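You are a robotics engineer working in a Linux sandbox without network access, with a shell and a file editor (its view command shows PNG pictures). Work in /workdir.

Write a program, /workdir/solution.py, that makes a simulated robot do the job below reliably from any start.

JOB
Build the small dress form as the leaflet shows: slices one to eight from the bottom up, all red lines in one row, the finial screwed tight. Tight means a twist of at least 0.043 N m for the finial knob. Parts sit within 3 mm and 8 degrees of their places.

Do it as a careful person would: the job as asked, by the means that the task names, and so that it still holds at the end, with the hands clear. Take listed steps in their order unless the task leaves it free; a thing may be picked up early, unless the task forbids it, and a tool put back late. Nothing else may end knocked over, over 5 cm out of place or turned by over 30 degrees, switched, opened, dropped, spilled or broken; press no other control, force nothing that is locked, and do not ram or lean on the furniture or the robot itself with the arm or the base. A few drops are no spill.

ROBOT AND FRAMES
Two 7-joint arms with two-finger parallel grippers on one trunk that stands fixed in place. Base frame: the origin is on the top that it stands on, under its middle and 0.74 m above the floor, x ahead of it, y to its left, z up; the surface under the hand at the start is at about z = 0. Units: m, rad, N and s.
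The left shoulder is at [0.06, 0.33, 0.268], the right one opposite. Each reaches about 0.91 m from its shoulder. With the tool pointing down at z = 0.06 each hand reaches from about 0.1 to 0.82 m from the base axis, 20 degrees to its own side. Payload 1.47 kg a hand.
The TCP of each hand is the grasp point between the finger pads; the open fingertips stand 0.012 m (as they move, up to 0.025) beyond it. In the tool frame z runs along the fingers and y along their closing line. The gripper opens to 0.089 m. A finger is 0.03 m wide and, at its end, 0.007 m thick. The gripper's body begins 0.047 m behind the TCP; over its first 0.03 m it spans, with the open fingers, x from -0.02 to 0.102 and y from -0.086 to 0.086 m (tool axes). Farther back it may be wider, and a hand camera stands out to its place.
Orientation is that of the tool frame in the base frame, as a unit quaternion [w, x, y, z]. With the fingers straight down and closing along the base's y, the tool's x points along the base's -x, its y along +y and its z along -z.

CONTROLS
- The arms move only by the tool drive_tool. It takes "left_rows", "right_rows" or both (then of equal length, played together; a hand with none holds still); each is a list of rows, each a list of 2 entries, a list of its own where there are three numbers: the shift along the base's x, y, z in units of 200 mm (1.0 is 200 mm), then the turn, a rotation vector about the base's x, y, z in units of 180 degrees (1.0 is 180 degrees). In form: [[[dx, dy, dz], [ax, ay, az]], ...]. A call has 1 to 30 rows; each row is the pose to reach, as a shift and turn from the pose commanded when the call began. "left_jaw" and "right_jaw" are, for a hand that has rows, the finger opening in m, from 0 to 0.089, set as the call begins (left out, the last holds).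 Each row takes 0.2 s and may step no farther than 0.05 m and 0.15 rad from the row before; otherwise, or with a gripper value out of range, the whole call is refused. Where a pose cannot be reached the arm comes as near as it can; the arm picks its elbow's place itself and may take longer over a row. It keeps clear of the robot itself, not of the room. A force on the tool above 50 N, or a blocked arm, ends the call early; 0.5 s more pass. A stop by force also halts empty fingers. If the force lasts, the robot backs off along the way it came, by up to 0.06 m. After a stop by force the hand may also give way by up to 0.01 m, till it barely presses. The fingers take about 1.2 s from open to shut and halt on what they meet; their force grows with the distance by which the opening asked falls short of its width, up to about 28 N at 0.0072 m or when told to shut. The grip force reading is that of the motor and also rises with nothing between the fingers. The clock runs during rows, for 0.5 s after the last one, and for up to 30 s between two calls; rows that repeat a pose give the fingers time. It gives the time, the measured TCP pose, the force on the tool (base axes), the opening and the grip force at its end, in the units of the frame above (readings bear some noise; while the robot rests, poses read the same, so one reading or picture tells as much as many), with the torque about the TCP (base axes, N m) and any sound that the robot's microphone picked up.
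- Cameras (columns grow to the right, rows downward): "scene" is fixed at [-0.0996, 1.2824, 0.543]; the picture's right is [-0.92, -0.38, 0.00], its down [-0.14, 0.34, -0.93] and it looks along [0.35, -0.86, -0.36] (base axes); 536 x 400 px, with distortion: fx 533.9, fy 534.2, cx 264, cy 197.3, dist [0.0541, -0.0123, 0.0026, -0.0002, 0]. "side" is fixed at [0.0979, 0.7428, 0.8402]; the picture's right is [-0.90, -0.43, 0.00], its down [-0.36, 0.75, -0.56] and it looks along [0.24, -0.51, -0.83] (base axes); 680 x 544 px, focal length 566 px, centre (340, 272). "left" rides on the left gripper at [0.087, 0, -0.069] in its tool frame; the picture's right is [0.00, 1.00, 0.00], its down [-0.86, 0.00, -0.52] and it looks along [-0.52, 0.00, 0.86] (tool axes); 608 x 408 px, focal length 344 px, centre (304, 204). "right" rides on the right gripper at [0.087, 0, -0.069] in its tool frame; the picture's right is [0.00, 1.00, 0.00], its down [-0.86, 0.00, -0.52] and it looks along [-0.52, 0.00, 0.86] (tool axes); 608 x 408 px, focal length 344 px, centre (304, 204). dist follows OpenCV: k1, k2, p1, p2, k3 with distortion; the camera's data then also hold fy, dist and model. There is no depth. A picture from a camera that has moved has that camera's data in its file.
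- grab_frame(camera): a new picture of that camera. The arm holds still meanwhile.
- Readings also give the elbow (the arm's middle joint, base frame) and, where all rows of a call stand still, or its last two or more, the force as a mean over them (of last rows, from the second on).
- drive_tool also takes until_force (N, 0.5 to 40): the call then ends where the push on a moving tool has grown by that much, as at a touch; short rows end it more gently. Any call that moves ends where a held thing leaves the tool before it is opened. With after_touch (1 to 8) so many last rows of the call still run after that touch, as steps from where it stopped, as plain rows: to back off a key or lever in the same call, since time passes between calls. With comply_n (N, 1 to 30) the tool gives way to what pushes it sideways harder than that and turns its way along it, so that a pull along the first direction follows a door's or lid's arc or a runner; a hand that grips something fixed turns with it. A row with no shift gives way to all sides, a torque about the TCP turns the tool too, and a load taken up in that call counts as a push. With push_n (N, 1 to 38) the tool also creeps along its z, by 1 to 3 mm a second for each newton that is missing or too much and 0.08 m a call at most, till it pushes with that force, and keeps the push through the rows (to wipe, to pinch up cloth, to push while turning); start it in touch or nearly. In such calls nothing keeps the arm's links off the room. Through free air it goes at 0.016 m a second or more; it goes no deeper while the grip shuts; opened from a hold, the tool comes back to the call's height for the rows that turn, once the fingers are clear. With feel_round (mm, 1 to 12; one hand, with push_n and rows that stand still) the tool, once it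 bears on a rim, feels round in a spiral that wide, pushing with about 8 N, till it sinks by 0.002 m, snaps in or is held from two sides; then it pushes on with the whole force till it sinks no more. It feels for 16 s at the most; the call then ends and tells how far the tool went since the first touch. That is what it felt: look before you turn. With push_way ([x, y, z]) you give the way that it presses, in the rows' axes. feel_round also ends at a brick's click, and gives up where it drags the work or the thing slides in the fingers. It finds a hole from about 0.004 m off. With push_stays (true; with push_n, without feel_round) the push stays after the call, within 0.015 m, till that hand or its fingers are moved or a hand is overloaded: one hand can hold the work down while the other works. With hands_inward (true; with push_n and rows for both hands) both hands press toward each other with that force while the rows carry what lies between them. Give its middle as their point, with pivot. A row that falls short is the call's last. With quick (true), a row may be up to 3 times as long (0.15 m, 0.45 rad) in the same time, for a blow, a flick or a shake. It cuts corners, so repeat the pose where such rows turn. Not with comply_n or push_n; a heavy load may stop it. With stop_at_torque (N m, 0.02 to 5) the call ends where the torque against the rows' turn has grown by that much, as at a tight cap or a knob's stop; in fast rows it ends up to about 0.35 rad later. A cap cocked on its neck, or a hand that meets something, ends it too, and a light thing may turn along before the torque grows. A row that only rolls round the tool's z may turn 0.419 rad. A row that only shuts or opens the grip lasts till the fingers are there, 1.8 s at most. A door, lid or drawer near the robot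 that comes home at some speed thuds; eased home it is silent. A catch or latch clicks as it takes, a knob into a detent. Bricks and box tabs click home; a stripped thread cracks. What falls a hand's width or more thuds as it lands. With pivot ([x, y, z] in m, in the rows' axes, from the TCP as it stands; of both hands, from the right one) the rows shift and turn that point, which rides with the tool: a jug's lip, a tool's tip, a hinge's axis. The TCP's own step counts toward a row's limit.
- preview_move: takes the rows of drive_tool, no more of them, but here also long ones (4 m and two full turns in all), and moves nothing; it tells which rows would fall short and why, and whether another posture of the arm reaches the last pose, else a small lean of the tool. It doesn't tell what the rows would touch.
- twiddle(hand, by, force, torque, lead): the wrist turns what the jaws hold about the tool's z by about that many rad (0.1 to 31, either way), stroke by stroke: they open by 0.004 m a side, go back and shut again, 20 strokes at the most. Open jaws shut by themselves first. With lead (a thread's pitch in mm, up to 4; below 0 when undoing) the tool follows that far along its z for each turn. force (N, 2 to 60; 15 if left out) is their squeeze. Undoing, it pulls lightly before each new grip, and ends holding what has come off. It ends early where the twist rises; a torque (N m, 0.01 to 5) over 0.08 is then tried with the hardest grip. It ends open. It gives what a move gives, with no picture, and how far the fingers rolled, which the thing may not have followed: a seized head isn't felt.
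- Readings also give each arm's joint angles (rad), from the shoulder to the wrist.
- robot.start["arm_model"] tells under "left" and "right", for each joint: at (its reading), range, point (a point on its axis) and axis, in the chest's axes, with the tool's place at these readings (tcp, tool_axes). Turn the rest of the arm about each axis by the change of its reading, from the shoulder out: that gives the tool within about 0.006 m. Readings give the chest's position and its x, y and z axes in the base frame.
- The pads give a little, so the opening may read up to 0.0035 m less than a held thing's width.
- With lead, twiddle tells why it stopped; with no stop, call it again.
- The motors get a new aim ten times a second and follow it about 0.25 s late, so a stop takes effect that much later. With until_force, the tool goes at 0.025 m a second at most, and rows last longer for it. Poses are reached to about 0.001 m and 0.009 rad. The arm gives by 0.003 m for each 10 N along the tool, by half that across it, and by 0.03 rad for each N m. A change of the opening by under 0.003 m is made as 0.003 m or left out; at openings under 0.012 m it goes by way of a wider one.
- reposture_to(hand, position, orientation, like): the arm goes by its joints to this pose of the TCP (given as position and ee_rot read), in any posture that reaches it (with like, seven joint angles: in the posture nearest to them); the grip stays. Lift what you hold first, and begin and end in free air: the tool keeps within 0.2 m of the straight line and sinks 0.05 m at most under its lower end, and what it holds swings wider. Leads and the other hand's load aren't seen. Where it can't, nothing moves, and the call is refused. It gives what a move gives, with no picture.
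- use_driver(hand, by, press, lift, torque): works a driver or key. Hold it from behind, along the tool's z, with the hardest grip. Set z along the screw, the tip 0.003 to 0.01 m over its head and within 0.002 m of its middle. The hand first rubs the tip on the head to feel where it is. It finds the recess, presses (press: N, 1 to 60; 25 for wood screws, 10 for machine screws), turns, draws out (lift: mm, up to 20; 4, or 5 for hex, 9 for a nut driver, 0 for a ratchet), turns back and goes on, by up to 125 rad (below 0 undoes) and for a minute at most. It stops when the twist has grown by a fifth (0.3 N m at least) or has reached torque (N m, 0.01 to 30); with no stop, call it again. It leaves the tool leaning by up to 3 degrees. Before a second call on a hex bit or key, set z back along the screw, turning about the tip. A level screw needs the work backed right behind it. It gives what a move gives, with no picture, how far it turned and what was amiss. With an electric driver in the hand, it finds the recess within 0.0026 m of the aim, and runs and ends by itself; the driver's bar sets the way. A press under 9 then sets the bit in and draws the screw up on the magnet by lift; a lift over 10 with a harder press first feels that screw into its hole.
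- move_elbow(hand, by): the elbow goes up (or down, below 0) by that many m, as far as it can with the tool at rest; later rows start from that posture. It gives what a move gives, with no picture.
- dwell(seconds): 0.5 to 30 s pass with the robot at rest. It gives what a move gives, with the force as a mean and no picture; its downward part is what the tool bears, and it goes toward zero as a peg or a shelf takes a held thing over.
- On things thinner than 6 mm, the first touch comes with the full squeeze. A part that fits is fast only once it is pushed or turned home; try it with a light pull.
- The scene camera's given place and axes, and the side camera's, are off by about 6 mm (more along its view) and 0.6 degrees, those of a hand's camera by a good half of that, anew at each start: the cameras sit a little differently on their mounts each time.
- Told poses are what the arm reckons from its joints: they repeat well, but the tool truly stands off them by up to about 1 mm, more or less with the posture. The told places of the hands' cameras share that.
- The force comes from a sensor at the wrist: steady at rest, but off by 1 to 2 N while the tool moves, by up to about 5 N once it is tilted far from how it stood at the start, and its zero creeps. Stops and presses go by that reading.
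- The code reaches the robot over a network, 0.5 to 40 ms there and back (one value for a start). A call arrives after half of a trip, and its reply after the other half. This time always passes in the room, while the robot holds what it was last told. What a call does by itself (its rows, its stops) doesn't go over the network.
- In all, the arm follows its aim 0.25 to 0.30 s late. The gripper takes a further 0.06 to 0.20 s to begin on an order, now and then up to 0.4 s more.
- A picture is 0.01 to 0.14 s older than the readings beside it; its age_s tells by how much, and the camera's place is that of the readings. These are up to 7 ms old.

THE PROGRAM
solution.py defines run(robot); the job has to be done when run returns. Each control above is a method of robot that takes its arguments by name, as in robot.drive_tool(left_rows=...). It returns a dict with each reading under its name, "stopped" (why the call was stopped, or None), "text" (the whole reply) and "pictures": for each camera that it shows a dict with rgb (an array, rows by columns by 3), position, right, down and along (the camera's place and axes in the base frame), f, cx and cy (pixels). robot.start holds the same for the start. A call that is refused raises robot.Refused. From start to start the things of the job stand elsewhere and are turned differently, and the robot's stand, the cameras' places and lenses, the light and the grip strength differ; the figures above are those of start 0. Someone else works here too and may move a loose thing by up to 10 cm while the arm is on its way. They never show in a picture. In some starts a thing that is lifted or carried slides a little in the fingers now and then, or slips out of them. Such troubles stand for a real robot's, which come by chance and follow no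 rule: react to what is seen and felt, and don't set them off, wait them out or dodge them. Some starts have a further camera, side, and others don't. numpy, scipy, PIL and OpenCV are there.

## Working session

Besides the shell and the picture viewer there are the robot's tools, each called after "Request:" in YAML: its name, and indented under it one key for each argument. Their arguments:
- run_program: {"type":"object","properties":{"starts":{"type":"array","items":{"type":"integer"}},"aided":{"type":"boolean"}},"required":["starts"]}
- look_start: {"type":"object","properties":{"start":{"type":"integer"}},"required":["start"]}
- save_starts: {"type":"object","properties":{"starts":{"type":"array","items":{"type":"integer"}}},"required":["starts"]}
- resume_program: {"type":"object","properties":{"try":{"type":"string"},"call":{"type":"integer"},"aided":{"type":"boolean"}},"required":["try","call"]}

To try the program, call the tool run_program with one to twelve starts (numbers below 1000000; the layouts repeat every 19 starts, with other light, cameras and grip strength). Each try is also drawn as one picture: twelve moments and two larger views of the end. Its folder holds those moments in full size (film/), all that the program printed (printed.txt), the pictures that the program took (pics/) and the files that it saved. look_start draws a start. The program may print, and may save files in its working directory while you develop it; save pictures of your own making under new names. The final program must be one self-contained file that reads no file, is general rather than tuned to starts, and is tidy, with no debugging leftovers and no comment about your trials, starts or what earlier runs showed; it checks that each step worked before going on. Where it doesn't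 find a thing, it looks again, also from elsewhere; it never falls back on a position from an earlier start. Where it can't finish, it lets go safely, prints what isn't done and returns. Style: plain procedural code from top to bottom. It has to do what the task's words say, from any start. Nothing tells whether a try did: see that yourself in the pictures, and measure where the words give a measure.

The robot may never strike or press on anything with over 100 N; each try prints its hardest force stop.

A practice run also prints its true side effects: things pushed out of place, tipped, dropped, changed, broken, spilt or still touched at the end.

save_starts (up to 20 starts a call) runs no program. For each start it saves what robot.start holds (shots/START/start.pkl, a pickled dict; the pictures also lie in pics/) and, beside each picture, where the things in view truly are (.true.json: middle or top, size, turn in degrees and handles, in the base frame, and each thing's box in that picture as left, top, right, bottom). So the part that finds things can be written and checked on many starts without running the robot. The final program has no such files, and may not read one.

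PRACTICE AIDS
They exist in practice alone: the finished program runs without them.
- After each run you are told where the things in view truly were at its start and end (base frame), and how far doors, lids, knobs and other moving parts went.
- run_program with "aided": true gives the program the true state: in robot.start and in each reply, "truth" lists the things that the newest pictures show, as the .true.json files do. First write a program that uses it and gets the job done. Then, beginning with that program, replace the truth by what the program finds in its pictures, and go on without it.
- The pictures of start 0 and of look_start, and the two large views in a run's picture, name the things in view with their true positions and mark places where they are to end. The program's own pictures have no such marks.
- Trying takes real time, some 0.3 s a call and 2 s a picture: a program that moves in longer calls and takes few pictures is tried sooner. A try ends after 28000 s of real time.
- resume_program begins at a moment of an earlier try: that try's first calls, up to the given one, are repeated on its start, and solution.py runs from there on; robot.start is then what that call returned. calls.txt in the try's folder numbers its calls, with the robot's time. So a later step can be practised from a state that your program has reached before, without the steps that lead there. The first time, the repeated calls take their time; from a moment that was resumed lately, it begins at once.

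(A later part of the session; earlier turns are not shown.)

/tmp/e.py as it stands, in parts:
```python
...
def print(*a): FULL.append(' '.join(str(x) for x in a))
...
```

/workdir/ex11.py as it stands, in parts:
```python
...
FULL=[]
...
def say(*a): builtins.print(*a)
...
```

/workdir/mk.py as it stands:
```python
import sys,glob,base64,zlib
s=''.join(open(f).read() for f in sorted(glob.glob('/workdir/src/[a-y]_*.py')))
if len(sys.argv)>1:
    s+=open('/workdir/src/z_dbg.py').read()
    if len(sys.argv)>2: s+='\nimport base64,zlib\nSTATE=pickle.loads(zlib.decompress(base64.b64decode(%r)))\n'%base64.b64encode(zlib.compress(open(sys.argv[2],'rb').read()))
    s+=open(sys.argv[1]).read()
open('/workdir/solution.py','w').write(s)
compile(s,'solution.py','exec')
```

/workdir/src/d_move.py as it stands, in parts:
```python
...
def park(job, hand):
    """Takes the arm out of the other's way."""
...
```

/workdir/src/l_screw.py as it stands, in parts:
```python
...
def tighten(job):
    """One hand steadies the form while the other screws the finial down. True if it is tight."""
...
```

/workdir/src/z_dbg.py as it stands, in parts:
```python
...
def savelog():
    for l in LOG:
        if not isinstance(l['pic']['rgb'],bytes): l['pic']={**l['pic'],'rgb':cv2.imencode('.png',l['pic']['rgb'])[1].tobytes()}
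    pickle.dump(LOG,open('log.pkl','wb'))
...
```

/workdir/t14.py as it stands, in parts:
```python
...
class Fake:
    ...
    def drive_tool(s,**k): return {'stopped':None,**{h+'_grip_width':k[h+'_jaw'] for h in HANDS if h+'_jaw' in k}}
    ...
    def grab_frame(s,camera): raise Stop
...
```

```bash
cd /workdir; cat src/j_grasp.py
```

```text
# ---------------------------------------------------------------- ways to hold a part
# A grip is (the tool's pose in the part's frame, the width held, a drawback).

LEANS = (0.3, -0.3, 0.45, -0.45, 0.6, 0.9)


def upright_grips(name, leans):
    """Keyed parts are held by their pegs, round ones by the body."""
    model = MODELS[name]
    over = model["rise"] + 0.001
    if not model["period"]:
        holds = [(0, 0.0055, yaw, off, 2 * model["radius"], 0.3 * abs(off))
                 for yaw in np.arange(12) * np.pi / 6 for off in ((0, 0.007, -0.007) if leans == (0,) else (0,))]
    elif name in ("stem", "slice 8"):
        holds = [(0, over, yaw, 0, 0.0102 if name == "stem" else 0.008, 0) for yaw in np.arange(4) * np.pi / 2]
    else:
        holds = [(-0.00065, over, yaw, 0, 0.0316, 0) for yaw in (np.pi / 2, -np.pi / 2)]
        holds += [(-0.012, over, yaw + side, 0, 0.009, 0.011) for yaw in (-0.5, 0, 0.5) for side in (0, np.pi)]
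    return [(pointing_down(x, 0, z + 0.005 * abs(np.sin(lean)), yaw, lean)
             @ shift(off + 0.01 * np.sign(lean), 0, -fingertip(width)), width, drawback + 0.01 * abs(lean))
            for x, z, yaw, off, width, drawback in holds for lean in leans]


def finger_room(name, T, tool, width, tip):
    """How far the fingers' corners, which stand out from the tool's frame by tip, stay above the part's lowest point."""
    corners = [[x, side * (width / 2 + 0.007), tip] for x in (-0.015, 0.015) for side in (-1, 1)]
    return apply(tool, corners)[:, 2].min() - lowest_point(name, T)


def righted(name, T, G, width):
    """How this grip can best set down a part that lay at T, at the origin: so that it stands, or else on its side."""
    for tilt in [*np.arange(0, 0.7, 0.07), *np.arange(1.6, tilt_of(T), 0.1), tilt_of(T)]:
        pose = turn(*(tilt_of(T) - tilt) * unit(np.cross(T[:3, 2], UP))) @ T
        pose[:3, 3] = 0, 0, -(MODELS[name]["vertices"] @ pose[2, :3]).min()
        tool = pose @ G
        if tool[2, 2] < -0.57 and tool[2, 0] > -0.53 and finger_room(name, pose, tool, width, fingertip(width)) > 0.0005:
            break
    return pose


def tumbled_grips(name, T):
    """Grips on the body: from its underside for a slice or the plate, else from above and best so as to right it."""
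    lined, grips = name in LINED, []
    core = turn(np.pi, 0, 0) if lined else shift(0, 0, 0.012 if name == "finial" else 0.008) @ turn(0, -tilt_of(T), 0)
    yaws = np.arange(4) * np.pi / 2 if lined or abs(T[2, 2]) < 0.3 else (0, np.pi)
    ways = [(0.009, 0), (0.019, 0)] if lined else [(0.011, roll) for roll in (0, 0.3, -0.3, 0.55, -0.55)]
    for yaw, lean, off, (depth, roll) in product(yaws, (0, 0.25, -0.25, 0.5, -0.45, 0.8), (0, 0.008, -0.008), ways):
        tips = turn(0, 0, roll) @ core @ pointing_down(0, 0, 0, yaw, lean) @ shift(off, 0, depth)
        x, y, z = apply(inverse(tips), MODELS[name]["vertices"]).T
        under = np.abs(x) < 0.015
        raised = max(0.0, 0.002 - finger_room(name, T, T @ tips, np.ptp(y[under]), 0)) / max(-(T @ tips)[2, 2], 0.1)
        between = y[under & (z < -raised)]
        if raised < depth - 0.003 and len(between) > 8 and np.ptp(between) < OPEN - 0.012:
            width = np.ptp(between)
            G = tips @ shift(0, between.max() - width / 2, -fingertip(width) - raised)
            wedge = np.ptp(y[under]) - width
            left = 25 * abs(off) + abs(lean) / 2 if lined else max(tilt_of(righted(name, T, G, width)), 0.35)
            grips.append((G, width, 0.03 * left + 0.4 * raised + 3 * wedge + 0.02 * abs(roll)))
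    return grips


def in_the_way(job, name, tool, width):
    """The other loose parts that the open fingers would meet on their way down to this tool pose."""
    names = []
    for other, (T, _) in whereabouts(job).items():
        x, y, z = apply(inverse(tool) @ T, MODELS[other]["vertices"]).T
        if other != name and np.any((np.abs(x) < 0.016) & (np.abs(y) < width / 2 + 0.014) & (z < fingertip(width))):
            names.append(other)
    return names


def crowding(view, name, T, G, width):
    """How much stands where the fingers would come down beside the part."""
    x, y = np.meshgrid(np.arange(-0.018, 0.0181, 0.002), width / 2 + np.arange(0.001, 0.017, 0.002))
    prints = np.vstack([np.column_stack([x.ravel(), side * y.ravel(), np.full(x.size, 0.022)]) for side in (1, -1)])
    slope = roughness(covered_by(view, name, T), apply(T @ G, prints))
    return np.maximum(np.nan_to_num(slope, nan=0.03) - 0.025, 0).mean()


def seat_turns(name):
    """The turns about the form's axis with which a part may be brought to its seat."""
    return [turn(0, 0, yaw) for yaw in np.arange(0, 6.2, MODELS[name]["period"] or np.pi / 6)]


def seat_stroke(name, seat, held):
    """The tool's poses for setting a part on: beside and above the seat, on it, and any rolls needed there."""
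    tool = seat @ inverse(held)
    aside = apply(held, MODELS[name]["body"])[:, 0].max() + 0.012
    rolled = [seat @ turn(0, 0, -roll) @ inverse(held) for roll in (0.8, 1.6) if name == "neck block"]
    return [shift(0, 0, 0.05) @ tool @ shift(-max(aside, 0.03), 0, 0), tool, *rolled]


def tried(job, hand, tools):
    """For each tool pose, a drawback that grows each time that this hand has tried it at this step of the job."""
    earlier = [tool for who, tool in job["tried grips"] if who == hand]
    return sum(0.02 * (np.abs(tools - tool).max((1, 2)) < 0.1) for tool in earlier)


def choose_grip(job, hand, name, leans, to_seat):
    """The hand's best grip on a part as (tool in the part's frame, width, posture above it), or None."""
    T, view = whereabouts(job)[name]
    grips = tumbled_grips(name, T) if is_tumbled(name, T) else upright_grips(name, leans)
    if not grips:
        return None
    options, widths, drawbacks = (np.array(column) for column in zip(*grips))
    tools = T @ options
    Q, gaps = postures(job, hand, np.stack([tools @ shift(0, 0, -0.07), tools], 1), "table")
    if to_seat:
        served = options if MODELS[name]["period"] else options[:1]
        strokes = [seat_stroke(name, seat_of(job, name) @ spin, inverse(G)) for G in served for spin in seat_turns(name)]
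        gaps = np.minimum(gaps, postures(job, hand, strokes, "form")[1].reshape(len(served), -1).max(1))
    if is_tumbled(name, T) or not MODELS[name]["period"]:
        drawbacks = drawbacks + [1.5 * crowding(view, name, T, G, width) + 0.03 * len(in_the_way(job, name, T @ G, width))
                                 for G, width, _ in grips]
    merit = np.minimum(gaps, 0.015) - drawbacks - 0.0005 * np.abs(Q[:, 6]) - tried(job, hand, tools)
    best = first_reachable(job, hand, Q, merit, gaps > 0)
    return None if best is None else (options[best], widths[best], Q[best])


def plan_grip(job, name):
    """The hand and grip for a part, and whether that grip also serves to set it on the form."""
    T = whereabouts(job)[name][0]
    kinds = [(LEANS, False)] if is_tumbled(name, T) else [((0,), True), ((0,), False), (LEANS, False)]
    ways = [(hand, *kind) for kind in kinds for hand in hands_near(job, T[1, 3])]
    earlier = [way for where, way in job["tried ways"] if np.linalg.norm(where - T[:3, 3]) < 0.05]
    for hand, leans, to_seat in sorted(ways, key=lambda way: earlier.count(way) // 2):
        park(job, other_hand(hand))
        grip = choose_grip(job, hand, name, leans, to_seat)
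        if grip is not None:
            job["tried ways"].append((T[:3, 3], (hand, leans, to_seat)))
            return hand, grip, to_seat
    return None, None, False


# ---------------------------------------------------------------- taking a part and putting it down

def back_off(job, hand, distance=0.06):
    return glide(job, hand, tool_pose(job, hand) @ shift(0, 0, -distance), 0.015)


def holding(job, hand, width):
    return abs(jaw_of(job, hand) - width) < 0.003


def is_loaded(job, hand):
    return job["shut"][hand] and jaw_of(job, hand) > 0.004


def let_go(job, hand):
    set_jaw(job, hand, jaw_of(job, hand) + 0.012)
    back_off(job, hand)


def grasp(job, hand, name, T, G, width, posture):
    """Measures a part from close by and shuts the fingers on it. Gives its pose in the tool's frame, or None."""
    set_jaw(job, hand, width + 0.012)
    job["tried grips"].append((hand, T @ G))
    if not travel(job, hand, T @ G @ shift(0, 0, -0.07), posture):
        return None
    forget(job, name)
    views, flat = [look(job, hand)], tilt_of(T) < 0.2 and T[2, 3] < 0.012
    T = measure(views, name, T, 0.012, 0.01 if flat else 0.05)
    if not (likeness(views[0], name, T) if flat else edge_score(views[0], name, T) > 0.38):
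        back_off(job, hand, 0.03)
        return None
    glide(job, hand, settled(name, T) @ G @ shift(0, 0, -0.03), 0.012, until_force=6)
    views.append(look(job, hand))
    T = measure(views, name, T, 0.003, 0.05)
    if edge_score(views[1], name, T) > 0.35:
        T = settled(name, T)
        if not glide(job, hand, T @ G, 0.005, until_force=6) and is_tumbled(name, T):    # a finger is on a tray's rim
            back_off(job, hand, 0.002)
        if np.linalg.norm((T @ G - tool_pose(job, hand))[:3, 3]) < (0.0115 if is_tumbled(name, T) else 0.0025):
            set_jaw(job, hand, 0)
            if holding(job, hand, width):
                return inverse(tool_pose(job, hand)) @ T
            set_jaw(job, hand, width + 0.012)
    back_off(job, hand)
    return None


def lower(job, hand, goal, force):
    """Sinks slowly to just under goal, or till the tool meets something. Gives the height left above goal."""
    rows = rows_to(job, hand, shift(0, 0, -0.003) @ goal, 0.001)
    across, spin = rows[-1]
    early = np.minimum(1, np.arange(1, len(rows) + 1) / 3)
    rows = [([*across[:2] * part, move[2]], spin * part) for (move, _), part in zip(rows, early)]
    drive(job, hand, rows, until_force=force)
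    return (tool_pose(job, hand) - goal)[2, 3]


def free_spots(job, hand, name):
    """A few bare places, well within the hand's reach, that have room for the part; the best first."""
    room, step = job["room"], 0.0025
    grid = np.stack(np.mgrid[0.05:0.6:step, room["middle"] - 0.55:room["middle"] + 0.45:step, 0.004:0.005], 3)[:, :, 0]
    spots = grid.reshape(-1, 3)
    away = cdist(spots[:, :2], [job["arm"][hand]["point"][0, :2], job["arm"][other_hand(hand)]["point"][0, :2],
                                (0.05, 0), job["form"][:2, 3], whereabouts(job)[name][0][:2, 3]])
    aside = spots[:, 1] - room["middle"]
    handy = np.all(away[:, :4] > [0.22, 0.22, 0.16, 0.15], axis=1) & (away[:, 0] < 0.55) & (aside < 0.37) & (aside > -0.48) \
        & ((spots[:, 0] < room["leaflet"] - 0.05) | (np.abs(aside) > 0.33)) & (spots[:, 0] < room["leaflet"] + 0.08)
    park(job, other_hand(hand))
    for wanted in (handy & (away[:, 4] < 0.28), handy):
        for view in views_over(job, hand, spots[wanted][::97], 0.33):
            bare = (roughness(view, grid) < 0.04).astype(np.uint8)
            space = cv2.distanceTransform(bare, cv2.DIST_L2, 5).ravel() * step
            space *= wanted & (np.linalg.norm(spots - camera_of(view)[:3, 3], axis=1) < 0.4)
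            fit = np.flatnonzero(space > max(MODELS[name]["radius"] + 0.007, 0.035))
            fit = fit[np.argsort(0.1 * np.abs(away[fit, 0] - 0.36) - np.minimum(space[fit], 0.06))]
            if len(fit):
                return list(spots[fit[::len(fit) // 5 + 1], :2])
    return []


def put_down(job, hand, name, held, T, places):
    """Sets the held part down as upright as it can: at one of these places, or else back at T, where it lay.

    Gives the part's pose, or None.
    """
    pose = righted(name, T, inverse(held), jaw_of(job, hand))
    for (x, y), room in [(place, 0.005) for place in places] + [(T[:2, 3], -0.003)]:
        poses = level_poses([(x, y, 0)], np.arange(12) * np.pi / 6) @ pose
        tools = poses @ inverse(held)
        strokes = np.stack([shift(0, 0, 0.06) @ tools, tools, tools @ shift(0, 0, -0.06)], 1)
        Q, gaps = postures(job, hand, strokes, "table")
        merit = np.minimum(gaps, 0.03) - 0.001 * np.abs(Q - joints(job, hand)).max(1)
        best = first_reachable(job, hand, Q, merit, gaps > room)
        if best is not None and travel(job, hand, strokes[best, 0], Q[best]):
            glide(job, hand, shift(0, 0, 0.016) @ tools[best], 0.012, until_force=6)
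            if is_loaded(job, hand):
                lower(job, hand, tools[best], 4)
            if is_loaded(job, hand):
                let_go(job, hand)
                return shift(0, 0, TRAY / 2) @ poses[best]
        if not is_loaded(job, hand):
            break
    return None


def unload(job, hand):
    """If the hand still holds something, lowers it straight down till it touches and lets go."""
    if is_loaded(job, hand):
        tool = tool_pose(job, hand)
        glide(job, hand, shift(0, 0, 0.02 - tool[2, 3]) @ tool, 0.01, until_force=4)
        set_jaw(job, hand, jaw_of(job, hand) + 0.012)
        glide(job, hand, shift(0, 0, 0.06) @ tool_pose(job, hand), 0.015)


def plan_meeting(job, giver, name, held):
    """Where the other hand can take an upturned part by its pegs: (its pose, the giver's posture, the grip), or None."""
    taker, count = other_hand(giver), 150
    grips = [grip for grip in upright_grips(name, (0,)) if grip[2] == 0]
    toward = np.pi / 2 * (1 if taker == "left" else -1)
    draws = job["chance"].uniform([0.2, -0.15, 0.16, toward - 1, 1, 0], [0.42, 0.15, 0.38, toward + 1, 1.8, 6.3], (count, 6))
    poses = np.array([upright(x, y, z, bearing) @ turn(0, slope, 0) @ turn(0, 0, spin)
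                      for x, y, z, bearing, slope, spin in draws])
    poses = poses[np.linalg.norm((poses - job["form"])[:, :2, 3], axis=1) > 0.08]
    gives = np.stack([poses @ inverse(held), poses @ inverse(held) @ shift(0, 0, -0.06)], 1)
    Q, gaps = level_postures(job, giver, gives, "table")
    for k in np.argsort(-np.minimum(gaps, 0.025) + 0.001 * np.abs(Q - joints(job, giver)).sum(1))[:min(40, np.sum(gaps > 0.01))]:
        met = supposing(job, giver, Q[k])
        tools = np.array([poses[k] @ G for G, _, _ in grips])
        P, room = level_postures(met, taker, np.stack([tools @ shift(0, 0, -0.07), tools], 1), "form")
        best = first_reachable(met, taker, P, room, room > 0.008)
        if best is not None and gaps[k] > 0.01 and route(job, giver, joints(job, giver), Q[k]):
            return poses[k], Q[k], (*grips[best][:2], P[best])
    return None


def hand_over(job, giver, name, held):
    """Passes an upturned part to the other hand. Gives the hand that then holds it, and its pose in that hand."""
    for _ in range(3):
        plan = plan_meeting(job, giver, name, held) if is_loaded(job, giver) else None
        if plan and travel(job, giver, plan[0] @ inverse(held), plan[1]) and is_loaded(job, giver):
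            taken = grasp(job, other_hand(giver), name, tool_pose(job, giver) @ held, *plan[2])
            if taken is not None:
                let_go(job, giver)
                park(job, giver)
                return other_hand(giver), taken
            park(job, other_hand(giver))
    return giver, held
```

```bash
cd /workdir; cat ex11.py > ex16.py; cat >> ex16.py <<'E'

def run(robot):
    global JOB
    job={'robot':robot,'now':dict(robot.start),'chance':np.random.default_rng(0),'shut':dict.fromkeys(HANDS,False),'tried grips':[],'tried ways':[],**STATE,'sightings':[],'top':'finial'}
    JOB=job
    _call=globals()['call']
    def c(job,control,**a):
        r=_call(job,control,**a)
        if control=='twiddle': h=a['hand']; say(r[h+'_position'],r[h+'_wrist_force'],[l for l in r['text'].split('\n') if l.startswith(('fingers','strokes','stopped'))])
        return r
    globals()['call']=c
    say(tighten(job))
    for hand in HANDS: park(job,hand)
    savelog(); open('full.txt','w').write('\n'.join(FULL))
E
python3 mk.py ex16.py runs/029_start101/st_finial.pkl; grep -n "plan_steadying" runs/028_start93/full.txt runs/024_start76/full.txt runs/024_start82/full.txt
```

```text
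runs/028_start93/full.txt:392:#378 t480 plan_steadying  -> (right,[-0.006 -0.005 0.166 y-0 t90],0.0547,.)
runs/028_start93/full.txt:411:#404 t640 plan_steadying  -> (left,[0.006 -0.005 0.166 y180 t90],0.0547,.)
runs/024_start76/full.txt:383:#383 t480 plan_steadying  -> (right,[-0.006 -0.005 0.166 y-0 t90],0.0547,.)
runs/024_start76/full.txt:403:#411 t667 plan_steadying  -> (left,[0.006 -0.005 0.166 y180 t90],0.0547,.)
runs/024_start82/full.txt:389:#382 t484 plan_steadying  -> (left,[0.006 -0.005 0.166 y180 t90],0.0547,.)
```

Request:
resume_program:
  try: "029_start101"
  call: 432

```text
start 101: the program ran to its end; ended at 798 s after 33 calls; force stops 0; side effects: none; picture: runs/032_start101/film.png
truly, at the start (base frame, m): dress form foot middle [0.227, 0.156, 0.015], turned 47.0 degrees; turned stem middle [0.221, -0.003, 0.024], turned -90.0 degrees; oval plate middle [0.222, 0.323, 0.016], turned -90.0 degrees; thigh slice middle [0.309, -0.003, 0.019], turned -86.0 degrees; hip slice middle [0.395, 0.447, 0.019], turned -97.0 degrees; high hip slice middle [0.392, -0.142, 0.019], turned 31.0 degrees; waist slice middle [0.305, 0.311, 0.019], turned 124.0 degrees; midriff slice middle [0.287, -0.147, 0.019], turned 63.0 degrees; bust slice middle [0.095, 0.442, 0.013], turned 151.0 degrees; chest slice middle [0.392, -0.021, 0.019], turned -76.0 degrees; shoulder slice middle [0.306, 0.447, 0.019], turned -82.0 degrees; neck block middle [0.415, 0.353, 0.018], turned 163.0 degrees; finial knob middle [0.416, -0.219, 0.011], turned 180.0 degrees; dress form leaflet middle [0.571, 0.134, 0.133], turned -87.0 degrees; stem tray middle [0.307, -0.065, 0.005], turned -90.0 degrees; slice tray middle [0.307, 0.385, 0.005], turned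 -90.0 degrees
truly, at the end (base frame, m): dress form foot middle [0.227, 0.156, 0.015], turned 47.0 degrees; turned stem middle [0.227, 0.156, 0.036], turned -42.0 degrees; oval plate middle [0.226, 0.157, 0.056], turned 48.0 degrees; thigh slice middle [0.225, 0.158, 0.071], turned 48.0 degrees; hip slice middle [0.225, 0.158, 0.089], turned 48.0 degrees; high hip slice middle [0.225, 0.158, 0.107], turned 48.0 degrees; waist slice middle [0.226, 0.157, 0.124], turned 48.0 degrees; midriff slice middle [0.228, 0.155, 0.142], turned 48.0 degrees; bust slice middle [0.229, 0.154, 0.16], turned 48.0 degrees; chest slice middle [0.229, 0.154, 0.178], turned 48.0 degrees; shoulder slice middle [0.226, 0.156, 0.196], turned 47.0 degrees; neck block middle [0.225, 0.157, 0.213], turned 48.0 degrees; finial knob middle [0.225, 0.157, 0.228], turned -167.0 degrees; yellow t-shirt middle [0.291, 0.707, 0.032], its own corners (two of the hem, then the upper outer ends) [[0.287, 0.786, 0.001], [0.295, 0.714, 0.001], [0.193, 0.658, 0.001], [0.368, 0.762, 0.001]], the middle of its top edge [0.268, 0.623, 0.005], 20% lying open; slice tray middle [0.307, 0.385, 0.005], turned -90.0 degrees; stem tray middle [0.307, -0.065, 0.005], turned -90.0 degrees
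[0.2255, 0.1565, 0.247] [-0.2, -0.1, -0.5] ['fingers rolled: 6.283', 'strokes: 3']
[0.2263, 0.1558, 0.2472] [0.0, -0.1, -0.6] ['fingers rolled: 6.283', 'strokes: 4']
[0.2264, 0.1552, 0.246] [-0.2, 0.1, -0.5] ['fingers rolled: 6.283', 'strokes: 3']
[0.226, 0.1561, 0.2462] [0.1, -0.2, -0.4] ['fingers rolled: 6.283', 'strokes: 4']
[0.2259, 0.1557, 0.2458] [0.0, 0.1, -0.2] ['fingers rolled: 6.283', 'strokes: 3']
[0.2262, 0.1558, 0.2459] [0.1, 0.0, -0.5] ['fingers rolled: 6.283', 'strokes: 4']
[0.2263, 0.1557, 0.2467] [0.3, 0.2, -0.3] ['fingers rolled: 1.204', 'strokes: 3', 'stopped: the twist at the wrist rose to the torque asked for']
True
```

```bash
cd /workdir; tail -16 runs/032_start101/calls.txt; cat > solution.py <<'E'
import numpy as np
def run(robot):
    def st(r):
        p=robot.grab_frame(camera='right')
        print('t%.0f'%r['time'],r['right_ee_rot'],r['right_moment'],r['right_grip_width'],[(t['name'][:6],t['centre'][2],t['yaw']) for t in p['truth'] if t['name'] in('neck block','finial knob','shoulder slice','dress form foot')])
    st(robot.start)
    for k in range(12):
        r=robot.drive_tool(right_rows=[[[0,0,0],[0,0,-0.04/np.pi]]]*3); st(r)
E
```

```text
450 709.0 s drive_tool
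451 730.0 s twiddle
452 732.6 s drive_tool
453 769.0 s twiddle
454 771.2 s drive_tool
455 786.0 s twiddle
456 787.1 s drive_tool
457 787.9 s drive_tool
458 788.9 s drive_tool
459 790.2 s drive_tool
460 790.2 s grab_frame
461 792.7 s reposture_to
462 794.0 s drive_tool
463 795.8 s drive_tool
464 795.8 s grab_frame
465 798.5 s reposture_to
```

Request:
resume_program:
  try: "032_start101"
  call: 457
  aided: true

```text
start 101: the program ran to its end; ended at 802 s after 25 calls; force stops 0; side effects: form slice6 is still touched; form slice7 is still touched; form finial is still touched; picture: runs/033_start101/film.png
truly, at the start (base frame, m): dress form foot middle [0.227, 0.156, 0.015], turned 47.0 degrees; turned stem middle [0.221, -0.003, 0.024], turned -90.0 degrees; oval plate middle [0.222, 0.323, 0.016], turned -90.0 degrees; thigh slice middle [0.309, -0.003, 0.019], turned -86.0 degrees; hip slice middle [0.395, 0.447, 0.019], turned -97.0 degrees; high hip slice middle [0.392, -0.142, 0.019], turned 31.0 degrees; waist slice middle [0.305, 0.311, 0.019], turned 124.0 degrees; midriff slice middle [0.287, -0.147, 0.019], turned 63.0 degrees; bust slice middle [0.095, 0.442, 0.013], turned 151.0 degrees; chest slice middle [0.392, -0.021, 0.019], turned -76.0 degrees; shoulder slice middle [0.306, 0.447, 0.019], turned -82.0 degrees; neck block middle [0.415, 0.353, 0.018], turned 163.0 degrees; finial knob middle [0.416, -0.219, 0.011], turned 180.0 degrees; dress form leaflet middle [0.571, 0.134, 0.133], turned -87.0 degrees; stem tray middle [0.307, -0.065, 0.005], turned -90.0 degrees; slice tray middle [0.307, 0.385, 0.005], turned -90.0 degrees
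truly, at the end (base frame, m): dress form foot middle [0.227, 0.156, 0.015], turned 47.0 degrees; turned stem middle [0.227, 0.156, 0.036], turned -42.0 degrees; oval plate middle [0.226, 0.157, 0.056], turned 48.0 degrees; thigh slice middle [0.225, 0.158, 0.071], turned 48.0 degrees; hip slice middle [0.225, 0.158, 0.089], turned 48.0 degrees; high hip slice middle [0.225, 0.158, 0.107], turned 48.0 degrees; waist slice middle [0.226, 0.157, 0.125], turned 48.0 degrees; midriff slice middle [0.228, 0.155, 0.143], turned 48.0 degrees; bust slice middle [0.229, 0.154, 0.161], turned 48.0 degrees; chest slice middle [0.229, 0.153, 0.179], turned 48.0 degrees; shoulder slice middle [0.226, 0.155, 0.197], turned 46.0 degrees; neck block middle [0.226, 0.156, 0.214], turned 29.0 degrees; finial knob middle [0.226, 0.156, 0.229], turned 174.0 degrees; stem tray middle [0.307, -0.065, 0.005], turned -90.0 degrees; slice tray middle [0.307, 0.385, 0.005], turned -90.0 degrees; dress form leaflet middle [0.571, 0.134, 0.133], turned -87.0 degrees
t788 [0.003, 0.968, 0.25, -0.001] [-0.01, -0.02, 0.0] 0.0218 [('dress ', 0.015, 47.0), ('should', 0.197, 46.0), ('neck b', 0.214, 48.0), ('finial', 0.228, -167.0)]
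t789 [0.003, 0.973, 0.231, -0.001] [-0.02, -0.03, 0.0] 0.0218 [('dress ', 0.015, 47.0), ('should', 0.197, 46.0), ('neck b', 0.214, 45.0), ('finial', 0.228, -169.0)]
t790 [0.003, 0.978, 0.21, -0.001] [-0.02, 0.01, 0.01] 0.0218 [('dress ', 0.015, 47.0), ('should', 0.197, 46.0), ('neck b', 0.214, 43.0), ('finial', 0.228, -172.0)]
t791 [0.003, 0.981, 0.193, -0.001] [0.0, -0.02, 0.01] 0.0218 [('dress ', 0.015, 47.0), ('should', 0.197, 46.0), ('neck b', 0.214, 41.0), ('finial', 0.228, -174.0)]
t793 [0.003, 0.985, 0.173, -0.001] [-0.03, -0.04, 0.02] 0.0218 [('dress ', 0.015, 47.0), ('should', 0.197, 46.0), ('neck b', 0.214, 39.0), ('finial', 0.228, -176.0)]
t794 [0.003, 0.988, 0.152, -0.001] [-0.04, -0.01, 0.05] 0.0218 [('dress ', 0.015, 47.0), ('should', 0.197, 46.0), ('neck b', 0.214, 36.0), ('finial', 0.228, -178.0)]
t795 [0.003, 0.991, 0.132, -0.001] [-0.03, 0.03, 0.06] 0.0218 [('dress ', 0.015, 47.0), ('should', 0.197, 46.0), ('neck b', 0.214, 34.0), ('finial', 0.228, 179.0)]
t796 [0.003, 0.994, 0.113, -0.002] [0.0, 0.03, 0.1] 0.0218 [('dress ', 0.015, 47.0), ('should', 0.197, 46.0), ('neck b', 0.214, 32.0), ('finial', 0.228, 177.0)]
t797 [0.002, 0.996, 0.093, -0.001] [-0.03, 0.01, 0.13] 0.0218 [('dress ', 0.015, 47.0), ('should', 0.197, 46.0), ('neck b', 0.214, 30.0), ('finial', 0.228, 176.0)]
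t798 [0.002, 0.997, 0.075, -0.002] [-0.01, 0.02, 0.13] 0.0218 [('dress ', 0.015, 47.0), ('should', 0.197, 46.0), ('neck b', 0.214, 30.0), ('finial', 0.229, 175.0)]
t800 [0.002, 0.999, 0.054, -0.002] [-0.07, 0.05, 0.14] 0.0218 [('dress ', 0.015, 47.0), ('should', 0.197, 46.0), ('neck b', 0.214, 30.0), ('finial', 0.229, 175.0)]
t801 [0.002, 0.999, 0.033, -0.002] [-0.05, 0.01, 0.15] 0.0218 [('dress ', 0.015, 47.0), ('should', 0.197, 46.0), ('neck b', 0.214, 29.0), ('finial', 0.229, 175.0)]
t802 [0.002, 1.0, 0.016, -0.002] [-0.04, 0.04, 0.17] 0.0218 [('dress ', 0.015, 47.0), ('should', 0.197, 46.0), ('neck b', 0.214, 29.0), ('finial', 0.229, 174.0)]
```

```bash
cd /workdir; cat src/e_parts.py src/f_fit.py
```

```text
# ---------------------------------------------------------------- the parts (sizes in mm)
# A part's frame: origin under its middle, z up, the red line toward -y, the thick peg toward -x.

SLICES = [f"slice {number}" for number in range(1, 9)]
ORDER = ["foot", "stem", "plate", *SLICES, "neck block", "finial"]
LINED = ["foot", "plate", *SLICES]
SECTIONS = np.array([(40.0, 25.0, 27.0), (41.6, 25.8, 29.8), (38.1, 24.6, 27.3), (30.9, 21.5, 20.5),
                     (28.4, 21.2, 19.1), (33.0, 26.6, 20.5), (37.0, 31.9, 22.3), (42.8, 23.8, 22.6)])
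BULGES = np.array([(1.3, 0.9, 1.2), (1.1, 1.0, 0.8), (1.1, 0.4, 0.1), (-0.1, -0.3, 0.0),
                   (0.8, -0.7, 0.3), (0.1, -0.1, 0.4), (0.7, 0.8, 1.1)])
SHOULDER = [(0, 42.8, 23.8, 22.6), (4, 44.6, 22.4, 22.0), (8, 45.2, 20.3, 21.1), (12, 42.3, 17.8, 19.5),
            (15, 36.6, 16.6, 17.8), (18, 30.9, 14.9, 15.8)]
RED_WIDTHS = [10.4, 10.0, 8.3, 7.1, 7.5, 9.4, 10.0, 11.0]
RED = np.array([0.75, -1.25, 0.5], np.float32)
BRASS = np.array([0.3, 0.8, -0.6], np.float32)
DARK = np.array([-0.4, -0.4, -0.2], np.float32)
DIGITS = """
...---.. ..-++-.. .-###+.. ..-###-. .------. ........ .+####+. ...--...
..-+#-.. .-####+. .+#+##-. ..-###-. .+####-. ..-++-.. .+++##+. .-####-.
.-###-.. .+#+-##. .++--#+. ..+#+#-. .+#+--.. .-####-. ....+#+. .+#++#+.
..-+#-.. .##--##. ....+#+. ..#++#-. .+#--... .+#--#+. ...-##-. .+#--#+.
...+#-.. .-+.-#+. ...-##-. .-#-+#-. .+####-. .+#-.--. ...-#+.. .+#-+#+.
...+#-.. ....+#-. ...-##-. .+#.+#-. .+#++#+. .##---.. ...+#-.. .-####-.
...+#-.. ...-#+.. ....+#+. .++.+#-. .--.-#+. .#####-. ..-##... .+#++#-.
...+#-.. ..-##-.. .++.-#+. .#+-+#+. ....-#+. .##++#+. ..-#+... .+#--#+.
...+#-.. ..+#-... .##.-#+. -######. .++.-#+. .##--#+. ..+#-... .+#.-#+.
...+#-.. .-##-... .+#+##-. .---+#+. .##--#+. .##--#+. ..##-... .+#--#+.
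...+#-.. .+####+. .-+##+.. ....+#-. .+####-. .+#++#+. .-##.... .-####-.
...++-.. .++++++. ........ .....-.. ..++++.. .-####-. ..--.... ..+++-..
""".split()


def oval(z, half_length, front, back, power=2.27, count=64):
    angle = (np.arange(count) + 0.5) * 2 * np.pi / count
    x, y = np.cos(angle), np.sin(angle)
    radius = (np.abs(x) ** power + np.abs(y) ** power) ** (-1 / power)
    return np.column_stack([half_length * radius * x, np.where(y < 0, front, back) * radius * y, np.full(count, z)])


def turned(profile, x=0.0, count=32):
    return np.array([oval(z, r, r, r, 2, count) + [x, 0, 0] for z, r in profile])


def square_peg(bottom, top, half):
    return np.array([[(x, y, z) for x, y in ((half, half), (-half, half), (-half, -half), (half, -half))]
                     for z in (bottom, top)])


def round_pegs(z):
    return [turned([(z, r), (z + 6.6, r)], x, 16) for x, r in ((-12, 4.55), (12, 3.25))]


def solid(pieces, rise, period, red=(), red_width=0.0, holes=(), mark=None, faces=()):
    """A model made of convex pieces from the bottom up, each a pile of rings.

    The next part sits higher by rise. The part looks the same after a turn by period. A red line runs along the
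    (y, z) points of red, and holes are rings in the underside. By its mark it is known when it stands upright,
    by the marks on its faces when it has tumbled.
    """
    vertices, built = np.zeros((0, 3)), []
    for rings in pieces:
        index = len(vertices) + np.arange(rings.size // 3).reshape(rings.shape[:2])
        ahead = np.roll(rings, -1, 1)
        sides = unit(np.cross(ahead[1:] - rings[:-1], rings[1:] - ahead[:-1]))
        lid = np.broadcast_to(UP, sides[:1].shape)
        edges = np.stack([np.vstack([index, index[:-1]]), np.vstack([np.roll(index, -1, 1), index[1:]])], 2)
        normals = np.stack([np.vstack([-lid, sides, sides]), np.vstack([sides, lid, np.roll(sides, 1, 1)])], 2)
        sharp = normals.prod(2).sum(2) < 0.62
        built.append({"index": index.ravel(), "edges": edges[sharp], "normals": normals[sharp],
                      "red": np.zeros(sharp.sum(), bool), "base": rings[0, 0, 2] / 1000})
        vertices = np.vstack([vertices, rings.reshape(-1, 3)])
    lines = [(np.vstack([ring, ring[0]]), np.tile(-UP, (len(ring), 1)), False) for ring in holes]
    for side in (1, -1) if len(red) else ():
        path = np.column_stack([np.full(len(red), side * red_width / 2), red])
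        lines.append((path[::side], unit(np.cross([1, 0, 0], np.diff(path, axis=0)))[::side], True))
    body = built[0]
    for path, outward, is_red in lines:
        index = len(vertices) + np.arange(len(path))
        body["edges"] = np.vstack([body["edges"], np.column_stack([index[:-1], index[1:]])])
        body["normals"] = np.vstack([body["normals"], np.stack([outward, outward], 1)])
        body["red"] = np.append(body["red"], np.full(len(outward), is_red))
        vertices = np.vstack([vertices, path])
    return {"vertices": vertices / 1000, "pieces": built, "rise": rise / 1000, "period": period, "mark": mark,
            "faces": faces, "body": pieces[0].reshape(-1, 3) / 1000, "radius": np.hypot(*vertices[:, :2].T).max() / 1000}


def marking(x, y, z, ink, colour, anchor=(0, 0, 0)):
    """A pattern on a part: how much of the colour lies at which points. Its anchor shows as a small spot."""
    return {"points": np.stack(np.broadcast_arrays(x, y, z), -1).reshape(-1, 3) / 1000, "colour": colour,
            "ink": unit((ink - np.mean(ink)).ravel()), "anchor": np.array(anchor) / 1000}


def digit(k, x, y):
    ink = np.pad([[".-+#".index(c) / 3 for c in row] for row in DIGITS[k::8]], 1)
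    across, along = np.meshgrid(np.arange(-4.5, 5), np.arange(6.5, -7, -1))
    return marking(x + across, y + along, 18, cv2.GaussianBlur(ink, (0, 0), 0.5), DARK, (x, y, 18))


def red_line(near, far):
    """A red line on a part's top, between two (y, z) points."""
    x, part = np.meshgrid(np.arange(-6.0, 7), np.linspace(0, 1, 10))
    return marking(x, *(a + (b - a) * part for a, b in zip(near, far)), np.exp(-(x / 1.6) ** 2), RED)


def dots(places, radii, z, height, colour):
    """Holes or peg tops at these x, each sampled on two circles inside it and on two round it."""
    x, ring, angle = np.meshgrid(places, np.arange(4), np.arange(12) * np.pi / 6, indexing="ij")
    radius = np.array(radii)[:, :, None]
    return marking(x + radius * np.cos(angle), radius * np.sin(angle), z + height * (ring < 2), 1.0 * (ring < 2),
                   colour, (places[0], 0, z + height))


def slice_rings(k):
    if k == 7:
        return SHOULDER
    return [(18 * u, *((1 - u) * SECTIONS[k] + u * SECTIONS[k + 1] + 4 * u * (1 - u) * BULGES[k]))
            for u in np.linspace(0, 1, 5)]


def slice_body(k):
    return np.array([oval(*ring) for ring in slice_rings(k)])


def hole(radius):
    return dots((0,), [(0.35 * radius, 0.7 * radius, 1.65 * radius, 2.2 * radius)], 0, 0, DARK)


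def slice_model(k):
    pegs, mark = (round_pegs(18), digit(k, 0, -13)) if k < 7 else ([square_peg(18, 24.4, 4.0)], digit(k, 19, 0))
    red = [(-front, z) for z, _, front, _ in slice_rings(k)[:5 if k < 7 else 4]]
    holes = [oval(0, r, r, r, 2, 16) + [x, 0, 0] for x, r in ((-12, 5.2), (12, 3.9))]
    under = dots((-12, 12), [(2, 4, 6.5, 9), (1.4, 2.8, 5.1, 7.5)], 0, 0, DARK)
    return solid([slice_body(k), *pegs], 18, 2 * np.pi, red, RED_WIDTHS[k], holes, mark, (mark, under))


STUD = dots((0,), [(0.7, 1.6, 7.5, 10)], 15, 7, BRASS)
MODELS = {
    "foot": solid([turned([(0, 55.3), (5.9, 55.3), (8.8, 52.3), (18, 12)], count=72), square_peg(18, 27.5, 5.1)],
                  18, 2 * np.pi, [(-52, 9.2), (-24, 13.2), (-17, 16.4)], 2.8, mark=red_line((-24, 13.2), (-48, 9.8))),
    "stem": solid([turned([(0, 14), (13, 14), (18.3, 9)]), turned([(18.3, 9), (25.6, 13), (27.6, 13.1)]),
                   square_peg(28, 34.6, 5.1)], 28, np.pi / 2, faces=(None, hole(5.5))),
    "plate": solid([np.array([oval(z, *SECTIONS[0]) for z in (0, 12)]), *round_pegs(12)], 12, 2 * np.pi,
                   [(-25.3, 0), (-25.3, 12.3), (-11, 12.3)], 2.1, square_peg(0, 1, 5.6)[:1],
                   mark=red_line((-12, 12.3), (-22, 12.3)),
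                   faces=(dots((-12, 12), [(1.5, 3, 11, 15), (1, 2, 10, 14)], 12, 6.6, -DARK), hole(5.5))),
    **{name: slice_model(k) for k, name in enumerate(SLICES)},
    "neck block": solid([turned([(0, 12.8), (14.9, 12.6)]), turned([(16, 2.8), (23.5, 2.6)], count=16)], 16, 0,
                        mark=STUD, faces=(STUD, hole(4.5))),
    "finial": solid([turned([(0, 8.9), (4, 9.7), (8, 10.5), (12, 10.9), (15, 10.5), (18, 9.1), (20, 5.2), (21, 2)])],
                    21, 0, holes=turned([(0, 3.0)], count=16), faces=(None, hole(3.0))),
    "torso": solid([slice_body(k) + [0, 0, 57.5 + 18 * k] for k in range(2, 8)], 202, 2 * np.pi)}
SEATS = dict(zip(ORDER, np.cumsum([0] + [MODELS[name]["rise"] for name in ORDER])))

# ---------------------------------------------------------------- fitting a part's outline to pictures

def told_camera(picture):
    T = shift(*picture["position"])
    T[:3, :3] = Rotation.from_matrix(np.column_stack([picture[k] for k in ("right", "down", "along")])).as_matrix()
    return T


def make_view(picture, tool, mount, jaw):
    return {"rgb": picture["rgb"].astype(np.float32), "f": picture["f"], "centre": (picture["cx"], picture["cy"]),
            "tool": tool, "mount": mount, "jaw": jaw, "covers": []}


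def camera_of(view):
    return view["tool"] @ view["mount"]


def project(view, points, T=np.eye(4)):
    local = apply(inverse(camera_of(view)) @ T, points)
    return local[..., :2] / np.maximum(local[..., 2:], 0.005) * view["f"] + view["centre"]


def cast(view, pixel, z):
    """The point at height z that a pixel shows."""
    camera = camera_of(view)
    ray = camera[:3, :3] @ np.append((np.asarray(pixel) - view["centre"]) / view["f"], 1)
    return camera[:3, 3] + ray * (z - camera[2, 3]) / min(ray[2], -1e-6)


def pixels(image, places):
    flat = np.asarray(places, np.float32).reshape(-1, 2)
    padded = np.resize(flat, (len(flat) // 1024 + 1, 1024, 2))
    values = cv2.remap(image, padded, None, cv2.INTER_LINEAR, borderMode=cv2.BORDER_REPLICATE)
    return values.reshape(-1, *image.shape[2:])[:len(flat)].reshape(*np.shape(places)[:-1], *image.shape[2:])


def hull_of(places):
    return cv2.convexHull(places.astype(np.float32), returnPoints=False)[:, 0]


def depth_inside(hull, places):
    """How deep pixels lie inside a convex polygon (negative outside)."""
    inward = unit((np.roll(hull, -1, 0) - hull)[:, ::-1] * [-1, 1])
    return (places @ inward.T - (hull * inward).sum(1)).min(1)


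def finger_covers(view):
    """Polygons that the two fingers hide."""
    tip, half = fingertip(view["jaw"]), view["jaw"] / 2
    covers = []
    for side in (-1, 1):
        corners = [[x, side * (half + y), tip + z] for x in (-0.016, 0.016)
                   for y, z in ((0, 0), (0.007, 0), (0, -0.05), (0.016, -0.05))]
        places = project(view, corners, view["tool"])
        covers.append(places[hull_of(places)])
    return covers


def in_sight(view, places, margin=3.0):
    size = np.array(view["rgb"].shape[1::-1])
    seen = np.all((places > margin) & (places < size - 1 - margin), axis=1)
    for cover in finger_covers(view) + view["covers"]:
        seen &= depth_inside(cover, places) < -margin
    return seen


def outline(view, model, T, spacing=3.0):
    """Points on the part's visible edges, with their pixels and their normals in the picture."""
    vertices = model["vertices"]
    places = project(view, vertices, T)
    eye = apply(inverse(T), camera_of(view)[:3, 3])
    ends, red, owners, hulls = [], [], [], []
    for number, piece in enumerate(model["pieces"]):
        hull = piece["index"][hull_of(places[piece["index"]])]
        sight = unit(eye - vertices[piece["edges"][:, 0]])
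        facing = np.einsum("ek,efk->ef", sight, piece["normals"]).min(1) > 0.12
        ends += [np.column_stack([hull, np.roll(hull, -1)]), piece["edges"][facing]]
        red += [np.zeros(len(hull), bool), piece["red"][facing]]
        owners.append(np.full(len(hull) + facing.sum(), number))
        hulls.append(places[hull])
    ends, red, owners = np.vstack(ends), np.concatenate(red), np.concatenate(owners)
    along = places[ends[:, 1]] - places[ends[:, 0]]
    length = np.linalg.norm(along, axis=1)
    passed = np.cumsum(length)
    marks = np.arange(min(spacing, passed[-1]) / 2, passed[-1], max(spacing, passed[-1] / 600))
    edge = np.searchsorted(passed, marks)
    part = (1 - (passed[edge] - marks) / length[edge])[:, None]
    points = vertices[ends[edge, 0]] * (1 - part) + vertices[ends[edge, 1]] * part
    places = project(view, points, T)
    seen = in_sight(view, places)
    share = seen.mean()
    owner, bases = owners[edge], np.array([piece["base"] for piece in model["pieces"]])
    for number, hull in enumerate(hulls):
        behind = (owner != number) & ((owner < number) == (eye[2] > bases[np.maximum(owner, number)]))
        seen[behind] &= depth_inside(hull, places[behind]) < -1.5
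    edge = edge[seen]
    return {"points": points[seen], "places": places[seen], "normals": unit(along[edge, ::-1] * [1, -1]),
            "red": red[edge], "share": share}


def edge_profiles(view, line, reach):
    """The strength of colour steps along each normal, every half pixel within reach."""
    offsets = np.arange(-reach - 2, reach + 2.1, 0.5)
    across = line["normals"][:, ::-1] * [1, -1]
    places = (line["places"][:, None, None] + offsets[:, None, None] * line["normals"][:, None, None]
              + np.array([-1.2, 0, 1.2])[:, None] * across[:, None, None])
    colours = pixels(view["rgb"], places).mean(2)
    taps = np.arange(-4, 5) * np.exp(-np.arange(-4, 5) ** 2 / 4.5)
    steps = np.lib.stride_tricks.sliding_window_view(colours, 9, axis=1) @ (2 * taps / (taps @ np.arange(-4, 5)))
    strength = np.where(line["red"][:, None], np.maximum(steps @ RED, 0), np.linalg.norm(steps, axis=2))
    level = colours.mean((1, 2))[:, None]
    return offsets[4:-4], strength * np.sqrt(150 / (level + 30))


def find_edges(view, line, reach):
    """For each outline point, how far along its normal the likeliest edge lies, and a weight."""
    offsets, strength = edge_profiles(view, line, reach)
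    before, here, after = strength[:, :-2], strength[:, 1:-1], strength[:, 2:]
    merit = np.where((here >= before) & (here > after), here ** 0.7 * np.exp(-(offsets[1:-1] / reach) ** 2), 0)
    rows, best = np.arange(len(merit)), merit.argmax(1)
    before, here, after = before[rows, best], here[rows, best], after[rows, best]
    offset = offsets[1:-1][best] + 0.25 * (before - after) / np.minimum(before - 2 * here + after, -1e-6)
    weight = (merit[rows, best] > 0) * here ** 2 / (here ** 2 + 8.0 ** 2)
    return np.clip(offset, -reach, reach), weight / (1 + (3 * offset / reach) ** 2) ** 2


def edge_maps(view):
    """For eight directions, how clearly each pixel shows an edge across that direction (0 to 1)."""
    if "maps" not in view:
        smooth = cv2.GaussianBlur(view["rgb"], (0, 0), 1.1)
        across, down = (cv2.Sobel(smooth, cv2.CV_32F, dx, 1 - dx, scale=1 / 8) for dx in (1, 0))
        xx, xy, yy = (cv2.transform(a * b, np.ones((1, 3))) for a, b in ((across, across), (across, down), (down, down)))
        steps = np.array([np.sqrt(np.abs(c * c * xx + 2 * c * s * xy + s * s * yy)) for c, s in
                          np.float32([(np.cos(angle), np.sin(angle)) for angle in np.arange(8) * np.pi / 8])])
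        view["maps"] = np.maximum(steps - np.roll(steps, 4, 0), 0) / (steps + 3)
    return view["maps"]


def outline_scores(view, line, moves):
    """How well the outline lies on edges when it is moved by each of these whole pixel steps."""
    maps = edge_maps(view)
    _, height, width = maps.shape
    direction = np.round(np.arctan2(*line["normals"].T[::-1]) * 8 / np.pi).astype(int) % 8
    columns, rows = np.round(line["places"]).astype(int).T
    columns, rows = np.clip(columns + moves[:, :1], 0, width - 1), np.clip(rows + moves[:, 1:], 0, height - 1)
    return maps.ravel()[(direction * height + rows) * width + columns].mean(1)


def find_shift(view, line, reach):
    """The pixel step within reach that best lays the whole outline on edges, and its score."""
    steps = np.arange(-reach, reach + 1)
    moves = np.stack(np.meshgrid(steps, steps), 2).reshape(-1, 2)
    scores = outline_scores(view, line, moves)
    return moves[scores.argmax()], scores.max()


def twist(step):
    return shift(*step[:3]) @ turn(*step[3:])


def edge_terms(view, model, T, reach):
    """The outline's errors and weights, and its slopes for small motions of the part, the camera and the tool."""
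    line = outline(view, model, T)
    if len(line["points"]) < 12:
        return np.zeros(0), np.zeros(0), np.zeros((0, 18))
    if reach > 9:
        move, score = find_shift(view, line, reach)
        error = line["normals"] @ move
        weight = np.full(len(error), 8 * (score > 0.25) / len(error))
    else:
        error, weight = find_edges(view, line, reach)
    seen_from = inverse(camera_of(view)) @ T
    points = apply(seen_from, line["points"])
    depth, normals = points[:, 2:], line["normals"]
    gradient = view["f"] / depth * np.hstack([normals, -(normals * points[:, :2]).sum(1, keepdims=True) / depth])
    slopes = []
    for frame, sign in ((inverse(seen_from), 1), (np.eye(4), -1), (view["mount"], -1)):
        way = sign * gradient @ frame[:3, :3].T
        slopes += [way, np.cross(apply(frame, points), way)]
    return error, weight, np.hstack(slopes)


def refine(views, name, T, slack, reaches=(6, 5, 4, 3, 2, 2), mount_slack=(1e-7,) * 6):
    """Fits a part's pose, and if it is given slack the camera's mount, to pictures of one hand.

    A slack tells how far each of x, y, z and the three turns may be off. Returns the pose and the mount.
    """
    count = 12 + 6 * len(views)
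    spread = np.concatenate([slack, mount_slack, np.tile([0.0004] * 3 + [0.0008] * 3, len(views))])
    state = np.zeros(count)
    for reach in reaches:
        normal, pull = np.diag(spread ** -2.0), -state / spread ** 2
        for k, view in enumerate(views):
            index = np.r_[:12, 12 + 6 * k:18 + 6 * k]
            if reach > 9:
                edge_maps(view)
            moved = {**view, "mount": view["mount"] @ twist(state[6:12]), "tool": view["tool"] @ twist(state[index[12:]])}
            error, weight, slopes = edge_terms(moved, MODELS[name], T @ twist(state[:6]), reach)
            normal[np.ix_(index, index)] += slopes.T @ (slopes * weight[:, None])
            pull[index] += slopes.T @ (weight * error)
        state += np.linalg.solve(normal, pull)
    return T @ twist(state[:6]), views[0]["mount"] @ twist(state[6:12])


def mark_shades(view, mark, poses):
    """For each pose of a part, the picture's pattern at the place of its mark, without its level and contrast."""
    local = (inverse(camera_of(view)) @ poses).astype(np.float32)
    x, y, z = (local[:, :3, :3] @ mark["points"].T.astype(np.float32) + local[:, :3, 3:]).swapaxes(0, 1)
    scale = view["f"] / np.maximum(z, 0.005)
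    places = np.stack([x * scale + view["centre"][0], y * scale + view["centre"][1]], 2)
    shade = pixels(cv2.transform(view["rgb"], mark["colour"][None]), places)
    shade -= shade.mean(1, keepdims=True)
    return shade / np.sqrt((shade ** 2).sum(1, keepdims=True) + 9 * shade.shape[1])


def mark_score(view, mark, poses):
    """For each pose of a part, how well the picture shows its mark there (-1 to 1)."""
    return mark_shades(view, mark, poses) @ mark["ink"]


def edge_score(view, name, T):
    """How well the picture shows the part's outline at this pose (0 to 1)."""
    line = outline(view, MODELS[name], T)
    return find_shift(view, line, 1)[1] if line["share"] > 0.35 and len(line["points"]) > 12 else 0.0


def middle_of(name, T):
    return apply(T, MODELS[name]["rise"] / 2 * UP)


def best_shift(view, name, T, reach):
    """The shift of T, within reach (m) and level if seen from above, at which the outline fits best: (score, pose)."""
    line, camera = outline(view, MODELS[name], T), camera_of(view)
    if len(line["points"]) <= 12:
        return -1.0, T
    sight = middle_of(name, T) - camera[:3, 3]
    move, score = find_shift(view, line, int(reach * view["f"] / np.linalg.norm(sight)) + 1)
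    ray = sight + camera[:3, :2] @ move * (sight @ camera[:3, 2]) / view["f"]
    return score, shift(*(ray * sight[2] / ray[2] if unit(ray)[2] < -0.4 else ray) - sight) @ T


def best_of(scored):
    return max(scored, key=lambda entry: entry[0])


def search(view, name, T, reach, yaws=(0.0,)):
    """The pose, within reach of T and turned by one of the yaws, whose outline fits best."""
    return best_of(best_shift(view, name, T @ turn(0, 0, yaw), reach) for yaw in yaws)[1]
```

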